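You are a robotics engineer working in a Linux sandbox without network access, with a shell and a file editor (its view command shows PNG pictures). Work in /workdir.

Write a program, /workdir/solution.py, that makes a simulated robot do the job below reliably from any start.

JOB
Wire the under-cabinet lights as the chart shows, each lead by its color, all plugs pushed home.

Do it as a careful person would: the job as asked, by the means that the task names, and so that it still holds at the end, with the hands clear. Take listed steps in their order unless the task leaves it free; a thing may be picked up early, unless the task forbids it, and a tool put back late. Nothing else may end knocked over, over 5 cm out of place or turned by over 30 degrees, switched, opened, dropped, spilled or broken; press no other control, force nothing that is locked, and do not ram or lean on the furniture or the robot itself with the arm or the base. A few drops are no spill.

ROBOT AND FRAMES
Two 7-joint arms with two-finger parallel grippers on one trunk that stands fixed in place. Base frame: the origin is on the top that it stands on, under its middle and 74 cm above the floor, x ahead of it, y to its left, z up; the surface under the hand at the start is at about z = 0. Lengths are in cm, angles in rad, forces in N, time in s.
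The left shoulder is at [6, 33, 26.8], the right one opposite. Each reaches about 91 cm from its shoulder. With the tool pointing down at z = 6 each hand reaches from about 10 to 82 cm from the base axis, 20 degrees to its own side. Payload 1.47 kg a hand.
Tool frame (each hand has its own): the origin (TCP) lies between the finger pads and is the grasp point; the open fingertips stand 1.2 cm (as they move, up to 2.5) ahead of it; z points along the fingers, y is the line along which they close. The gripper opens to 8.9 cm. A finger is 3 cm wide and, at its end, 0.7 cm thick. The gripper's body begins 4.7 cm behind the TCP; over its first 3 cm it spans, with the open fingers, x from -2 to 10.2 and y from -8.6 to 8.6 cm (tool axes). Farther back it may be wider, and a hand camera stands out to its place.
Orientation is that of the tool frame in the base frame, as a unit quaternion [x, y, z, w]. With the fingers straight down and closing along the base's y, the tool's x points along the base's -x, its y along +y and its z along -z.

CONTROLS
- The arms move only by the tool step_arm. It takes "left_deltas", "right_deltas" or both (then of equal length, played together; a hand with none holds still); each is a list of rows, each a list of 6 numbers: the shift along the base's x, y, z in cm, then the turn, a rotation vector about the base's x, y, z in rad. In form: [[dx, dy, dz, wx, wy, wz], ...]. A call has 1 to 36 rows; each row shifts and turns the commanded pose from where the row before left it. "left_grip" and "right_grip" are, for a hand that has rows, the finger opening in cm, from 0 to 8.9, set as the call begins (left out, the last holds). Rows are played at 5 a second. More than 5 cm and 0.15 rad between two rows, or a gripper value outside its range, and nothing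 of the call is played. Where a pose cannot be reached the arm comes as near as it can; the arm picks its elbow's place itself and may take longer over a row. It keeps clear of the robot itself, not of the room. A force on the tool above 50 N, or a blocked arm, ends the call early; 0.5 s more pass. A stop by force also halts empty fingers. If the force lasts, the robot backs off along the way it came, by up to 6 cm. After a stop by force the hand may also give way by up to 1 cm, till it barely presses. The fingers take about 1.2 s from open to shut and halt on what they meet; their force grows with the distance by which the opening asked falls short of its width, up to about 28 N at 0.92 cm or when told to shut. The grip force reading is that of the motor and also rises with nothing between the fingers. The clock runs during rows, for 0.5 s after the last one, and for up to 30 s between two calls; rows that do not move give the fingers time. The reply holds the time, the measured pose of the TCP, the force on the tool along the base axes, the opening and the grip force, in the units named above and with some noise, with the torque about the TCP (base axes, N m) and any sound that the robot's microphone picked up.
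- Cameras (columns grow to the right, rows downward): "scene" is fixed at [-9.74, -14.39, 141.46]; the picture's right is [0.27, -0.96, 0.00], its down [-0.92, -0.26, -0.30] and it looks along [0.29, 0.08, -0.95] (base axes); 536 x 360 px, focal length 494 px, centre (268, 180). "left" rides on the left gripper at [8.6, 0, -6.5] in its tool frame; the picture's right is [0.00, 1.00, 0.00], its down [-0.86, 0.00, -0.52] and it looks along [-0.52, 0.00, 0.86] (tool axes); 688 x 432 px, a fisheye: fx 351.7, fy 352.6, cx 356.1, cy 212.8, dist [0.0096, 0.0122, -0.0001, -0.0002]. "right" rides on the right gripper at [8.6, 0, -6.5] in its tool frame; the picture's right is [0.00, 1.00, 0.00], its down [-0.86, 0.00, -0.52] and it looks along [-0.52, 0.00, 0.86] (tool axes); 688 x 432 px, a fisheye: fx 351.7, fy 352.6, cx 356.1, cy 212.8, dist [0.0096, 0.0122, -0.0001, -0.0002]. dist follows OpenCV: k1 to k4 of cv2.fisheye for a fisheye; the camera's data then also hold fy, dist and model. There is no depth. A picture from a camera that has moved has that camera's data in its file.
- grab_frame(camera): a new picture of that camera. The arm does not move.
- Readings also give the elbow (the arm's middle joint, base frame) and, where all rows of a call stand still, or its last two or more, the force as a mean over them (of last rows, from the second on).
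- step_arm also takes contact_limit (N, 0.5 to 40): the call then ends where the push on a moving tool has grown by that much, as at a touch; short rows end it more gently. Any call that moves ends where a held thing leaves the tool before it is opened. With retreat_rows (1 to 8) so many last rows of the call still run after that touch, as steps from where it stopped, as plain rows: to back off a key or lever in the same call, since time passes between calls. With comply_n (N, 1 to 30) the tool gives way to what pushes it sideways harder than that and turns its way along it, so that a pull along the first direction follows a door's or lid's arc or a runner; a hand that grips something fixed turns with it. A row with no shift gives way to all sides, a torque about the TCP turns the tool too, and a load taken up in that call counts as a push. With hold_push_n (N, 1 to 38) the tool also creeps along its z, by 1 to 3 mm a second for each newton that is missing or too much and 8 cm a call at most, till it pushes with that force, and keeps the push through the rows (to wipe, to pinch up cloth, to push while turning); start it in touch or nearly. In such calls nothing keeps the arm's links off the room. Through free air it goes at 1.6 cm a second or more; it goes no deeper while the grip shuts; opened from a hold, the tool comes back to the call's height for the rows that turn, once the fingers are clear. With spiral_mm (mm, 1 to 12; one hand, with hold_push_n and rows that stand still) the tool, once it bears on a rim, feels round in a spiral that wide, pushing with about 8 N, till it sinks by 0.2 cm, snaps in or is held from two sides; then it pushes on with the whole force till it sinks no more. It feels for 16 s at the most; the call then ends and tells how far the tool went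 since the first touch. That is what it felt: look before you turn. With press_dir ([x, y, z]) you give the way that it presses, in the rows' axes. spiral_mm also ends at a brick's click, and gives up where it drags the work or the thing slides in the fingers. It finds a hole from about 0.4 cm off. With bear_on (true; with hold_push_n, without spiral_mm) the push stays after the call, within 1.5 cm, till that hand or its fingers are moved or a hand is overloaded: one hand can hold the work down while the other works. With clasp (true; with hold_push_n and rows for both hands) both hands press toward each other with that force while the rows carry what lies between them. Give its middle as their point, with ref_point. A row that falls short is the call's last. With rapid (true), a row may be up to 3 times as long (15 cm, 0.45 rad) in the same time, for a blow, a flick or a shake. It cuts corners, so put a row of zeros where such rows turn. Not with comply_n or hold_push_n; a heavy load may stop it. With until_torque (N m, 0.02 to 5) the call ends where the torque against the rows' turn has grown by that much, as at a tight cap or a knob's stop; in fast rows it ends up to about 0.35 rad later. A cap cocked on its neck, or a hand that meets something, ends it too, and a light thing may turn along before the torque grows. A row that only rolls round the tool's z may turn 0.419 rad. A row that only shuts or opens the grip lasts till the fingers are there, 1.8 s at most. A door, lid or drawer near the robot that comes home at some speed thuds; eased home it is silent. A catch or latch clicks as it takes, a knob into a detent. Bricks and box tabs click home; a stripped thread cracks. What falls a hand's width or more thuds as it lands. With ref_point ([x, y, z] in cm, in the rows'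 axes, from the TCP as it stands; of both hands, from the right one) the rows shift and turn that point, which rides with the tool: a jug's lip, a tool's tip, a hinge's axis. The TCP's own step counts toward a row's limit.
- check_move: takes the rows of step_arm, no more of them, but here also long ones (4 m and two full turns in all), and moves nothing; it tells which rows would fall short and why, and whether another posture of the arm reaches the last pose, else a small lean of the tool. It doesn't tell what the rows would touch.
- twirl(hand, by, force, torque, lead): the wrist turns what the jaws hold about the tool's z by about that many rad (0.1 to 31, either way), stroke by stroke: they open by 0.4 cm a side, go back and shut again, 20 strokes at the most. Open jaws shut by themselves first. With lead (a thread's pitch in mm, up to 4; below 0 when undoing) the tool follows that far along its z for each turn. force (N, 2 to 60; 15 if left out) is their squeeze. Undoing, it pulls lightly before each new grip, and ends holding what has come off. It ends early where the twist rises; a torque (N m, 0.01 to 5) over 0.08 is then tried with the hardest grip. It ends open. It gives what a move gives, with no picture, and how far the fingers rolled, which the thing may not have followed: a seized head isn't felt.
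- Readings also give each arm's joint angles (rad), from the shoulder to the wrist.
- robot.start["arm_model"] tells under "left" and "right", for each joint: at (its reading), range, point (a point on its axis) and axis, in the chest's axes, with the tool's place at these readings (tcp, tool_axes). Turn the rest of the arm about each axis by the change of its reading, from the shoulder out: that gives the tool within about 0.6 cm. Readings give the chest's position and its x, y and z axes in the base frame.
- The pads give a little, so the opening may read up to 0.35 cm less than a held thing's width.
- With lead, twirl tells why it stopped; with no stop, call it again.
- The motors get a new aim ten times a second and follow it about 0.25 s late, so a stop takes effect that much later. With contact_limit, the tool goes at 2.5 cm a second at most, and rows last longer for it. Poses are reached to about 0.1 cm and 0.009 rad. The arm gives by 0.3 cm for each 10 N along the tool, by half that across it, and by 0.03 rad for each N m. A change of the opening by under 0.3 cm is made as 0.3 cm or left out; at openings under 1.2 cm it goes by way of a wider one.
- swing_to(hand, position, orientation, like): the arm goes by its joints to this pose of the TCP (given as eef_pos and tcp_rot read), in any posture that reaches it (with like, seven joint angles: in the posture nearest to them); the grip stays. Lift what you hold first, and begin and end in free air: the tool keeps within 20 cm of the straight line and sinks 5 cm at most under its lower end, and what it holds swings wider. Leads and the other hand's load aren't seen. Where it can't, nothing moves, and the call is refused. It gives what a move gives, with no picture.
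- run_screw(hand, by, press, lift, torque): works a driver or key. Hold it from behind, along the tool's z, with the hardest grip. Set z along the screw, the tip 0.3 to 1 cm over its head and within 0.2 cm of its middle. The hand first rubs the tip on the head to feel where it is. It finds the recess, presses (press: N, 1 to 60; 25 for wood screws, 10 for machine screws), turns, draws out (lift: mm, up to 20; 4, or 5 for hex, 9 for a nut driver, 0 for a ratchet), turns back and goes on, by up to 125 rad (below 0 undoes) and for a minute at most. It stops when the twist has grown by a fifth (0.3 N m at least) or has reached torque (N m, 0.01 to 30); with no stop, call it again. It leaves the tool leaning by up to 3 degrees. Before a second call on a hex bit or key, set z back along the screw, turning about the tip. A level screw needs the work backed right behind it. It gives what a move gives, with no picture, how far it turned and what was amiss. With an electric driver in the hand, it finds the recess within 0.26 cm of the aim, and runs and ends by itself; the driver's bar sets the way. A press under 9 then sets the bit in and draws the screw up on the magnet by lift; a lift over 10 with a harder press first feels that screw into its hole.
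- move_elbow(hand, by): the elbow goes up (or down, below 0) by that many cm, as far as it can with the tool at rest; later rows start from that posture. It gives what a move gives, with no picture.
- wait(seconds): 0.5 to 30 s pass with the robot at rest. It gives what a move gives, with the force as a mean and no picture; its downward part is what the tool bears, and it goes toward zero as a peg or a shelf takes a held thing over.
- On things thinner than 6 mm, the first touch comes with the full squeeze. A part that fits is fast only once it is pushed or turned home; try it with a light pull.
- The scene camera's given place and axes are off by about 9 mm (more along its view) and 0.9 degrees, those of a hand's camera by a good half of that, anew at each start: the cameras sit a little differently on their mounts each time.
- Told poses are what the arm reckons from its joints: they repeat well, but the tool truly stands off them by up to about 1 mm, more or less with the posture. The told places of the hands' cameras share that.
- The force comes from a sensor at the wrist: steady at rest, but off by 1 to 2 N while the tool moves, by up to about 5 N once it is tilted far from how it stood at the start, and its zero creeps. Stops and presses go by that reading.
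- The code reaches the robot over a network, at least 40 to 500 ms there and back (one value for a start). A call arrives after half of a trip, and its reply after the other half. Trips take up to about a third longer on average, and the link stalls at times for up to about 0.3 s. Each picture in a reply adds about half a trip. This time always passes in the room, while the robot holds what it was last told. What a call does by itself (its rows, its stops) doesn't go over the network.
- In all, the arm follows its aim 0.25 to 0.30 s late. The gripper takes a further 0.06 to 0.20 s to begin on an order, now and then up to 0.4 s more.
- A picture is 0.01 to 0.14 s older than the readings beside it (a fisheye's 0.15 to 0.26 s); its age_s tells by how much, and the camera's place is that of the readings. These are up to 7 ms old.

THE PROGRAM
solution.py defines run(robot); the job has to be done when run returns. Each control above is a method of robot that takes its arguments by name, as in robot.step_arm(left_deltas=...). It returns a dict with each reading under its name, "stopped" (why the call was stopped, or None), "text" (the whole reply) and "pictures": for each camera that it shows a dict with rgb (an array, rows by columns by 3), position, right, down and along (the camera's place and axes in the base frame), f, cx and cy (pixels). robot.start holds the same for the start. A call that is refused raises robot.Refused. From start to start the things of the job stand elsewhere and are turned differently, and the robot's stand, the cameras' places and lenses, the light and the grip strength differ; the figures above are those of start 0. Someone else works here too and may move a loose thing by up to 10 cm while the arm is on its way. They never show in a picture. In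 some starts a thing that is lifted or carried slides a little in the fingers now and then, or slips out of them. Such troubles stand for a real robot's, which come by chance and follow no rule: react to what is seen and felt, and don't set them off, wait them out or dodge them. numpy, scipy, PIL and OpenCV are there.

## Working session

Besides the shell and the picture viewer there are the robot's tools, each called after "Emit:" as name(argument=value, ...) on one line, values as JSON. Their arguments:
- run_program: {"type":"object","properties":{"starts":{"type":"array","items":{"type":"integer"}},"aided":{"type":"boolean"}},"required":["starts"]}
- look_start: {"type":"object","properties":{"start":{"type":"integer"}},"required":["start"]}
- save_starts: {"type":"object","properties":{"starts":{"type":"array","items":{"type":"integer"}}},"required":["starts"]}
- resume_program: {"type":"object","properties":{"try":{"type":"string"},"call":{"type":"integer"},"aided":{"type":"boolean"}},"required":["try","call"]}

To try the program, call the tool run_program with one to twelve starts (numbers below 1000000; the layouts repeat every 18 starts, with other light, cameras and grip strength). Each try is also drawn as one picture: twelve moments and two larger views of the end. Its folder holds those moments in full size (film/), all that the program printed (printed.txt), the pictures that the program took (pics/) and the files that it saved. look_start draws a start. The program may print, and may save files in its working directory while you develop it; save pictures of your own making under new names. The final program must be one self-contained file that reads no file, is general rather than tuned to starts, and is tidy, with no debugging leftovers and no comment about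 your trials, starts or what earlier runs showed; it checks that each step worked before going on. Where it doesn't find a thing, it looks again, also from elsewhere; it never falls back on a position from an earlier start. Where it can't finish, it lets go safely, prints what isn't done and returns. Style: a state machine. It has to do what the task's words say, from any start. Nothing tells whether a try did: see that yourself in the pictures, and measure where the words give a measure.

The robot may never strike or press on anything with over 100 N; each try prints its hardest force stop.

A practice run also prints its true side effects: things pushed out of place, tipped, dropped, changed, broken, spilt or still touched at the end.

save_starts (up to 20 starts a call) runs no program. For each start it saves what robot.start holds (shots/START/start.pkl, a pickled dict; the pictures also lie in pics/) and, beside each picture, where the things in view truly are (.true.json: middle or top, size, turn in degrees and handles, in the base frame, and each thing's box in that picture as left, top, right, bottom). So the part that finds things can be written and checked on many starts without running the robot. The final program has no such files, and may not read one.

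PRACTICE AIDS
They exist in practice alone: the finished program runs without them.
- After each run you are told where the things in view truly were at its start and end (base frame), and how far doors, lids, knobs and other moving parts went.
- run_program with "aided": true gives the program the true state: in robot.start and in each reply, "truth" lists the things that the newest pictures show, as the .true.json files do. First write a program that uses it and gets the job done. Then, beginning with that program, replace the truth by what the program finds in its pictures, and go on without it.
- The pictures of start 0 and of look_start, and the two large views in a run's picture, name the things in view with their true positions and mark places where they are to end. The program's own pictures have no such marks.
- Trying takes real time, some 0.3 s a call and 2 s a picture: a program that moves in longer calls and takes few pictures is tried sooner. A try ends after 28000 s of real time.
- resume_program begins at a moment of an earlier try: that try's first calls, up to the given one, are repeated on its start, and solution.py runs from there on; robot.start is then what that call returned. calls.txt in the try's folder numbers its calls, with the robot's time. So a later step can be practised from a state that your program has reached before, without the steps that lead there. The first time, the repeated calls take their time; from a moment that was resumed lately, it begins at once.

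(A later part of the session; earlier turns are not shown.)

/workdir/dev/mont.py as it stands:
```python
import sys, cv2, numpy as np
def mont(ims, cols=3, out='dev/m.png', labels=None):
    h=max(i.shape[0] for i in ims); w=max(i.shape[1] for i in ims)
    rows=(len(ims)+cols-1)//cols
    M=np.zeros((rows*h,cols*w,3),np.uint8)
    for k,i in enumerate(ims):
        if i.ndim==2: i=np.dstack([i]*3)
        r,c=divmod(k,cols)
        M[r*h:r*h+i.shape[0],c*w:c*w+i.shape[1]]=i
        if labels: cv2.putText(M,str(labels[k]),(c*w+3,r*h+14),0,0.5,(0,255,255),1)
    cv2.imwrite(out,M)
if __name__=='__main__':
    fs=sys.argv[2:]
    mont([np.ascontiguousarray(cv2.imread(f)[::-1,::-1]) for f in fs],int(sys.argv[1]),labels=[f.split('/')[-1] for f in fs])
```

View /workdir/start0/pics/000_scene.png

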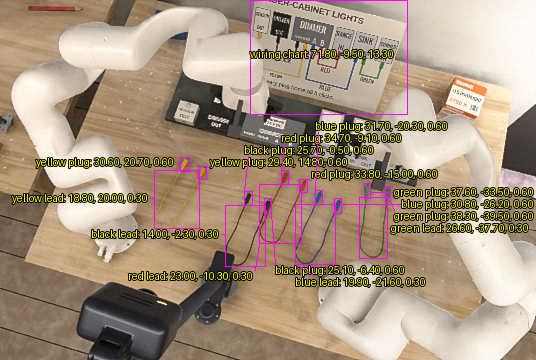

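View /workdir/dev/scenes0.png

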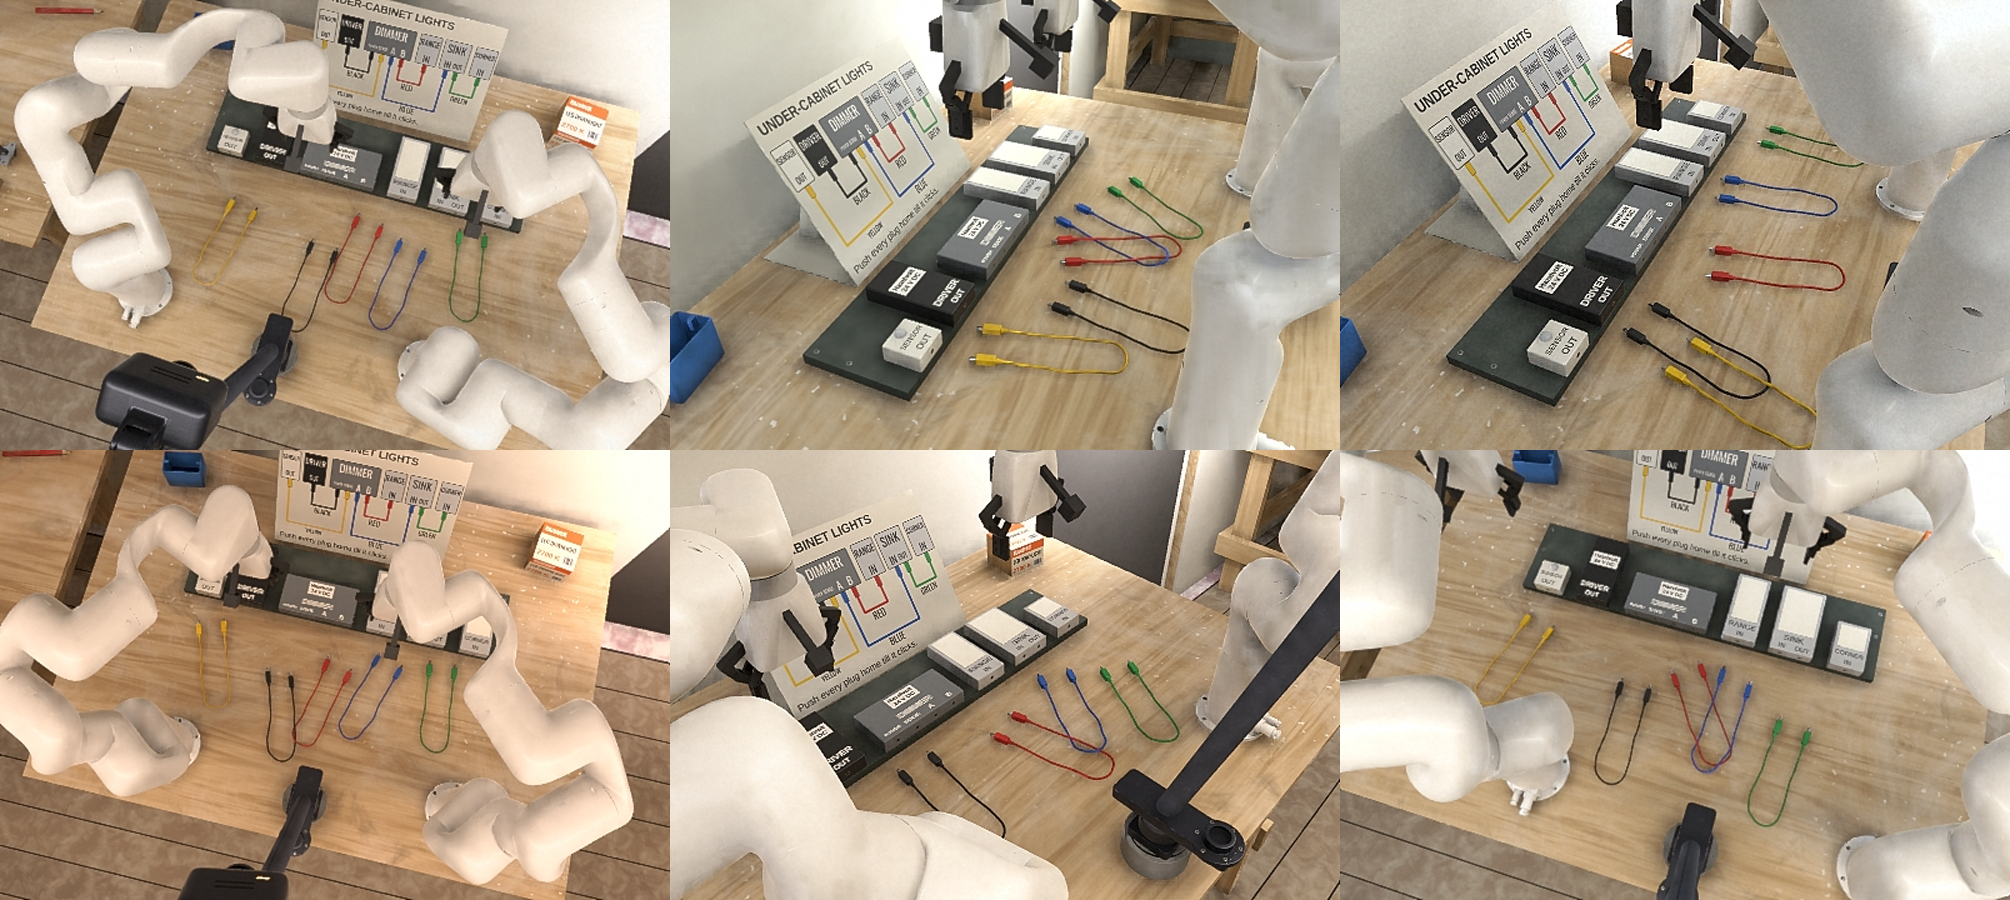

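```bash
cd /workdir; python -c "
import pickle,json,numpy as np
s=pickle.load(open('shots/3/start.pkl','rb'))
print(s.keys())
print(json.dumps(s['arm_model'])[:1800])
for k,v in s['pictures']['left'].items():
    if k!='rgb': print(k,v)
"; ls shots/3/pics; cat shots/3/pics/*scene.true.json | head -c 1500; python - <<'E'
import pickle,sys
sys.path.insert(0,'dev')
from mont import mont
import cv2,numpy as np
log=pickle.load(open('runs/007_start3/log.pkl','rb'))
print([e['name'] for e in log])
mont([np.ascontiguousarray(e['pic']['rgb'][:,:,::-1]) for e in log[:6]],2,labels=[e['name'] for e in log[:6]])
E
```

```text
dict_keys(['stopped', 'text', 'time_s', 'left_eef_pos', 'left_tcp_rot', 'left_contact_force', 'left_moment', 'left_finger_gap', 'left_grip_force', 'left_joint angles', 'left_elbow', 'right_eef_pos', 'right_tcp_rot', 'right_contact_force', 'right_moment', 'right_finger_gap', 'right_grip_force', 'right_joint angles', 'right_elbow', 'chest position', 'chest axes', 'pictures', 'arm_model'])
{"left": {"at": [0.66061, -0.35762, -0.28152, 2.25095, -0.10263, 1.23639, -2.71137], "range": [[-3.05433, 3.05433], [-2.02458, 2.05949], [-3.05433, 3.05433], [-0.05236, 3.15905], [-3.05433, 3.05433], [-1.65806, 3.10669], [-3.05433, 3.05433]], "point": [[6.0, 33.0, 0.0], [6.0, 33.0, 0.0], [-2.1, 39.29, 27.45], [2.53, 37.55, 29.22], [34.57, 23.73, 25.28], [34.57, 23.73, 25.28], [41.48, 20.56, 15.58]], "axis": [[0.0, 0.0, -1.0], [0.6136, 0.7896, 0.0], [0.2764, -0.2148, -0.9367], [0.3839, 0.9182, -0.0973], [-0.8588, 0.3938, 0.3276], [0.4167, 0.9091, -0.0005], [-0.0004, 0.0007, 1.0]], "slides": [false, false, false, false, false, false, false], "tcp": [41.49, 20.55, 0.6], "tool_axes": [[-1.0, -0.0005, -0.0004], [-0.0005, 1.0, -0.0007], [0.0004, -0.0007, -1.0]]}, "right": {"at": [0.93235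, -0.31294, -0.26965, 2.13087, -0.08465, 1.31319, -2.44486], "range": [[-3.05433, 3.05433], [-2.02458, 2.05949], [-3.05433, 3.05433], [-0.05236, 3.15905], [-3.05433, 3.05433], [-1.65806, 3.10669], [-3.05433, 3.05433]], "point": [[6.0, -33.0, 0.0], [6.0, -33.0, 0.0], [0.63, -40.24, 27.88], [4.62, -37.21, 29.44], [31.95, -15.19, 28.2], [31.95, -15.19, 28.2], [37.78, -10.31, 18.51]], "axis": [[0.0, 0.0, 1.0], [-0.803, 0.5959, 0.0], [-0.1834, -0.2472, 0.9515], [-0.623, 0.7779, 0.082], [0.7417, 0.6207, -0.2541], [-0.6418, 0.7669, 0.0002], [0.0003, 0.0006, -1.0]], "slides": [false, false, false, false, false, false, false], "tcp": [37.78, -10.3, 3.53], "tool_axes": [[-1.0, 0.0, -0.0003], [0.0, 1.0, 0.0006], [0.0003, 0.0006, -1.0]]}}
position [32.83 20.58 33.9 ]
right [-2.e-03  1.e+00 -6.e-04]
down [0.857  0.002  0.5152]
along [ 5.152e-01  4.000e-04 -8.570e-01]
f 351.7
cx 356.1
cy 212.8
fy 352.6
dist [ 0.0096  0.0122 -0.0001 -0.0002]
model fisheye
age_s 0.188
000_left.json
000_left.png
000_left.true.json
000_right.json
000_right.png
000_right.true.json
000_scene.json
000_scene.png
000_scene.true.json
{"time_s": 0.0, "things": [{"name": "yellow lead", "centre": [24.3, 28.2, 0.3], "corners": [[34.1, 28.5, 0.6], [32.1, 34.2, 0.6], [16.6, 27.7, 0.2], [18.0, 23.7, 0.2]], "top_z": 0.6, "box": [159, 149, 184, 206]}, {"name": "yellow plug", "centre": [34.1, 34.9, 0.6], "size": [1.2, 1.2, 4.6], "yaw": -70.0, "tilt": 90, "foot_top_z": [0.0, 1.2], "box": [157, 136, 162, 151]}, {"name": "yellow plug", "centre": [36.1, 29.2, 0.6], "size": [1.2, 1.2, 4.6], "yaw": -70.0, "tilt": 90, "foot_top_z": [0.0, 1.2], "box": [177, 134, 182, 149]}, {"name": "black lead", "centre": [15.6, 9.7, 0.3], "corners": [[24.6, 9.3, 0.7], [24.5, 14.9, 0.6], [8.4, 9.9, 0.2], [9.2, 5.7, 0.2]], "top_z": 0.7, "box": [213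, 189, 237, 250]}, {"name": "black plug", "centre": [26.5, 15.6, 0.6], "size": [1.2, 1.2, 4.6], "yaw": -70.0, "tilt": 90, "foot_top_z": [0.0, 1.2], "box": [212, 174, 217, 189]}, {"name": "black plug", "centre": [26.6, 10.0, 0.6], "size": [1.2, 1.2, 4.6], "yaw": -70.0, "tilt": 89, "foot_top_z": [0.0, 1.3], "box": [230, 178, 236, 193]}, {"name": "red lead", "centre": [20.5, 2.6, 0.4], "corners": [[30.4, 3.2, 0.6], [13.6, 6.1, 0.6], [12.8, 2.0, 0.9], [28.6, -2.1, 0.6]], "top_z": 1.0, "box": [233, 179, 274, 238]}, {"name": "red plug", "centre": [32.5, 2.9, 0.6], "size": [1.2, 1.2, 4.6], "yaw": -97.0, "tilt": 90, "foot_top_z": [0.0, 1.2], "box": [257, 165, 264, 179]}, {"name": "red plug", "centre": [30.7, -2.7, 0.6], "size": [1.2, 1.2, 4.6], "yaw": -105.0, "tilt": 90, "foot_top_z": [0.0, 1.2], "box": ['over', 'above0', 'above1', 'lift', 'standoff', 'front', 'after', 'above0', 'above1', 'lift', 'standoff', 'front', 'after']
```

View /workdir/dev/m.png

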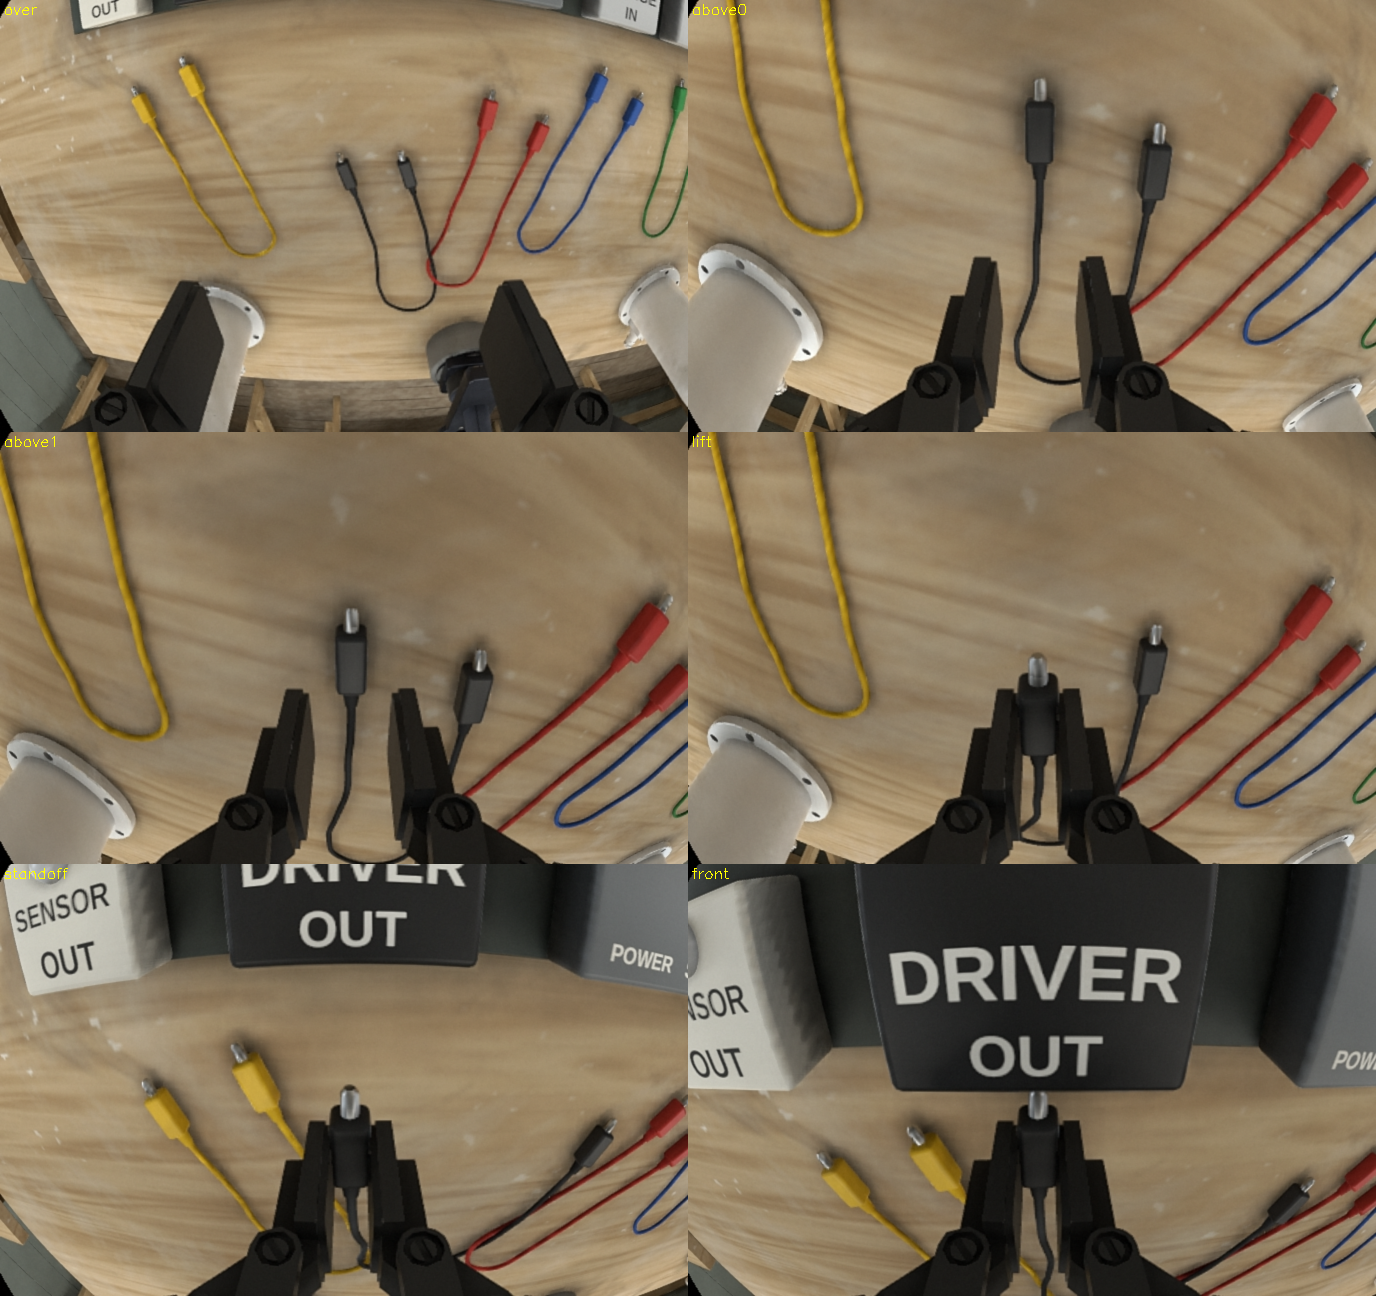

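```bash
cd /workdir; python - <<'E'
import pickle,json,numpy as np,glob
for s in range(18):
    T={}
    for f in glob.glob(f'shots/{s}/pics/*.true.json'):
        for t in json.load(open(f))['things']:
            T[(t['name'],tuple(t['centre']))]=t
    ch=[k[1] for k in T if 'chart' in k[0]]
    line=f'{s:2d} chart{ch[0][:2] if ch else None} '
    for c in ('yellow','black','red','blue','green'):
        ps=sorted([t for k,t in T.items() if k[0]==c+' plug'],key=lambda t:-t['centre'][1])
        line+=' '+c[0]+c[-1]+':'+'|'.join(f"{t['centre'][0]:.0f},{t['centre'][1]:.0f},{t['yaw']+90:.0f}" for t in ps)
    print(line)
print({k[0] for k in T})
E
```

```text
 0 chart(71.8, -9.5)  yw:31,21,-11|29,15,-11 bk:26,-0,-6|25,-6,-6 rd:35,-9,-9|34,-15,-9 be:32,-20,-8|31,-26,-8 gn:38,-34,6|38,-40,6
 1 chart(71.6, 3.7)  yw:36,31,16|38,25,16 bk:30,17,-7|29,11,-7 rd:32,5,26|35,0,28 be:37,-5,-19|35,-11,-20 gn:32,-19,-29|28,-24,-37
 2 chartNone  yw:30,20,-12|29,15,-12 bk:38,17,-12|37,11,-12 rd:31,0,16|33,-5,16 be:37,-18,10|38,-24,10 gn:35,-39,0|35,-45,0
 3 chart(70.9, 2.0)  yw:34,35,20|36,29,20 bk:26,16,20|27,10,20 rd:32,3,-7|31,-3,-15 be:36,-8,-18|34,-14,-18 gn:37,-21,5|38,-27,5
 4 chart(70.9, 2.0)  yw:35,36,-24|32,31,-24 bk:37,17,-4|37,12,-4 rd:32,0,15|33,-6,15 be:37,-16,-28|34,-21,-29 gn:29,-26,-27|26,-31,-27
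 5 chart(70.9, 12.0)  yw:35,47,-15|34,42,-15 bk:26,23,2|26,17,2 rd:31,12,35|35,8,36 be:35,3,-1|33,-3,-1 gn:28,-10,-7|27,-16,-7
 6 chart(70.9, -8.0)  yw:28,24,-3|27,18,-3 bk:38,17,-2|37,11,-2 rd:32,1,11|34,-5,11 be:29,-15,-33|25,-19,-34 gn:34,-36,11|35,-42,11
 7 chartNone  yw:35,38,8|36,32,8 bk:31,18,-25|28,13,-25 rd:33,1,6|34,-5,6 be:26,-8,41|32,-16,29 gn:35,-23,-36|32,-28,-35
 8 chart(71.3, 5.3)  yw:37,38,11|38,32,11 bk:34,16,-26|31,11,-26 rd:33,3,0|33,-3,0 be:29,-8,-5|29,-13,-5 gn:27,-22,-17|26,-28,-17
 9 chart(70.9, 12.0)  yw:37,42,-11|36,36,-11 bk:34,32,-11|33,26,-11 rd:35,18,16|37,12,16 be:31,0,6|32,-6,7 gn:36,-12,-39|33,-17,-37
10 chart(65.9, -3.0)  yw:25,19,-3|24,13,-3 bk:25,10,-2|25,4,-3 rd:32,-6,-39|29,-10,-39 be:32,-18,-5|33,-24,-4 gn:25,-19,-6|24,-25,-2
11 chart(70.9, 2.0)  yw:35,30,-25|33,24,-25 bk:36,19,-11|35,13,-11 rd:29,6,37|33,2,37 be:33,-13,-6|29,-17,6 gn:33,-27,-33|31,-32,-37
12 chartNone  yw:35,32,-32|32,27,-32 bk:28,16,33|31,11,31 rd:38,4,-25|35,-2,-26 be:30,-6,-11|29,-12,-11 gn:37,-23,-4|37,-29,-4
13 chart(70.9, -3.0)  yw:32,25,20|34,19,20 bk:37,11,7|38,5,7 rd:32,-0,30|34,-5,31 be:36,-19,-15|35,-25,-16 gn:34,-32,12|36,-38,12
14 chart(71.2, 14.2)  yw:33,44,37|36,39,37 bk:30,25,30|33,20,26 rd:32,12,-6|32,6,-5 be:34,2,-1|34,-4,-1 gn:24,-10,-14|23,-16,-14
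15 chart(71.4, -1.8)  yw:30,25,35|33,20,34 bk:28,15,24|31,9,21 rd:37,-4,11|38,-10,11 be:35,-19,31|38,-25,29 gn:34,-35,-25|32,-40,-23
16 chart(71.8, -6.7)  yw:23,19,9|24,13,9 bk:37,17,6|38,12,6 rd:35,-2,-23|33,-8,-23 be:34,-22,-33|31,-27,-33 gn:27,-36,23|29,-41,23
17 chart(70.9, 2.0)  yw:38,36,-1|38,30,-1 bk:37,17,3|37,11,3 rd:35,7,17|37,1,17 be:37,-5,-27|34,-10,-32 gn:38,-31,9|39,-37,9
{'green lead', 'black plug', 'red lead', 'blue lead', 'black lead', 'yellow lead', 'wiring chart', 'blue plug', 'red plug', 'green plug', 'yellow plug'}
```

```bash
cd /workdir; ls runs/007_start3 runs/007_start3/pics | head -40; head -c 1200 runs/007_start3/calls.txt; echo; cat runs/007_start3/pics/$(ls runs/007_start3/pics | grep json | sed -n 5p); echo; head -14 runs/007_start3/printed.txt; df -h /workdir | tail -1; ls pics | head
```

```text
runs/007_start3:
calls.txt
film
film.png
log.pkl
pics
printed.txt
solution.py

runs/007_start3/pics:
000_left.json
000_left.png
000_right.json
000_right.png
000_scene.json
000_scene.png
004_left.json
004_left.png
158_left.json
158_left.png
161_left.json
161_left.png
167_left.json
167_left.png
169_left.json
169_left.png
172_left.json
172_left.png
180_left.json
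180_left.png
183_left.json
183_left.png
185_left.json
185_left.png
191_left.json
191_left.png
193_left.json
193_left.png
197_left.json
197_left.png
1 3.6 s step_arm
2 7.4 s step_arm
3 7.5 s grab_frame
4 9.6 s step_arm
5 9.7 s check_move
6 9.8 s check_move
7 9.9 s check_move
8 10.0 s check_move
9 10.1 s check_move
10 10.2 s check_move
11 10.3 s check_move
12 10.4 s check_move
13 10.5 s check_move
14 10.6 s check_move
15 10.6 s check_move
16 10.7 s check_move
17 10.8 s check_move
18 10.9 s check_move
19 11.0 s check_move
20 11.1 s check_move
21 11.2 s check_move
22 11.3 s check_move
23 11.4 s check_move
24 11.5 s check_move
25 11.6 s check_move
26 11.7 s check_move
27 11.8 s check_move
28 11.9 s check_move
29 12.0 s check_move
30 12.1 s check_move
31 12.2 s check_move
32 12.3 s check_move
33 12.4 s check_move
34 12.4 s check_move
35 12.6 s check_move
36 12.6 s check_move
37 12.7 s check_move
38 12.8 s check_move
39 12.9 s check_move
40 13.0 s check_move
41 13.1 s check_move
42 13.2 s check_move
43 13.3 s check_move
44 13.4 s check_move
45 13.5 s check_move
46 13.6 s check_move
47 13.7 s check_move
48 13.8 s check_move
49 13.9 s check_move
50 14.0 s check_move
51 14.1 s check_move
52 14.2 s check_move
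53 14.3 s check_move
54 14.3 s check_move
55 14.4 s check_move
56 14.5 s check_move
57 14.6 s check_move
58 14.7 s check_move
59 1
{"position": [31.28, 17.37, 15.48], "right": [0.3434, -0.9392, -0.0032], "down": [-0.7999, -0.2943, 0.5231], "along": [-0.4922, -0.1771, -0.8523], "f": 351.7, "cx": 356.1, "cy": 212.8, "fy": 352.6, "dist": [0.0096, 0.0122, -0.0001, -0.0002], "model": "fisheye", "age_s": 0.172}
[0.126, -0.602, 0.408, 2.505, 0.241, 1.206, 0.38] [-0.122, -0.583, -0.223, 2.464, -0.127, 1.244, -0.271] [-6.81, 32.49, 53.7] [-5.88, -32.68, 54.08]
14 ...XXXXXX.......XXXXX
18 ...XXXXXB.........XXX
left hand would fall short: row 2 (row 2: joint 2, 4 at its end (1 is at the shoulder); short by 5.0 cm and 0.0 rad; another posture of the arm reaches the last pose)
left hand would fall short: row 1, 2 (row 1: the arm is stretched; short by 2.8 cm and 0.0 rad; no clear posture reaches the last pose from here; it does with the tool turned by [-0.524, 0.0, 0.0] rad about the base axes)
21 ....XXXX............X
24 ....................X
27 ....................X
30 ....................X
40 ...................XX
       [([26.5, 15.6, 0.6], -70.0, 90), ([26.6, 10.0, 0.6], -70.0, 89)]
grip 33.0 [25.91, 15.42, 2.71] F [0.01, -0.52, 0.33] M [0.07, 0.01, 0.0] gap 1.25 28.3 stop  None
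       [([26.4, 15.6, 5.9], -70.0, 90), ([26.6, 10.0, 0.6], -70.0, 89)]
       [([37.2, 24.6, 6.3], -90.0, 90), ([31.1, 9.0, 0.7], -112.0, 88)]
/dev/vda        252G  1.8G   80G   3% /
```

```bash
cd /workdir; python - <<'E'
import pickle,sys
sys.path.insert(0,'dev')
from mont import mont
import cv2,numpy as np
ims=[]
for s in (3,10):
    log=pickle.load(open(f'runs/004_start{s}/log.pkl','rb'))
    for e in log:
        if e['name']=='chart' and e['hand']=='left' or e['name']=='sock1' and e['hand']=='left': ims.append(np.ascontiguousarray(e['pic']['rgb'][:,:,::-1])); print(e['name'],e['pos'],e['pic']['position'],e['pic']['along'])
mont(ims,2)
E
```

```text
sock1 [34.98 11.96  7.99] [25.   12.01 12.1 ] [ 0.7135  0.0014 -0.7008]
chart [41.99  1.96 30.02] [31.25  2.06 31.11] [ 8.844e-01 -8.000e-04 -4.667e-01]
sock1 [29.89  6.87  8.03] [20.11  6.91 12.  ] [ 0.7166  0.0053 -0.6975]
chart [41.96 -3.02 29.92] [31.47 -2.95 30.94] [ 0.8857  0.0013 -0.4641]
```

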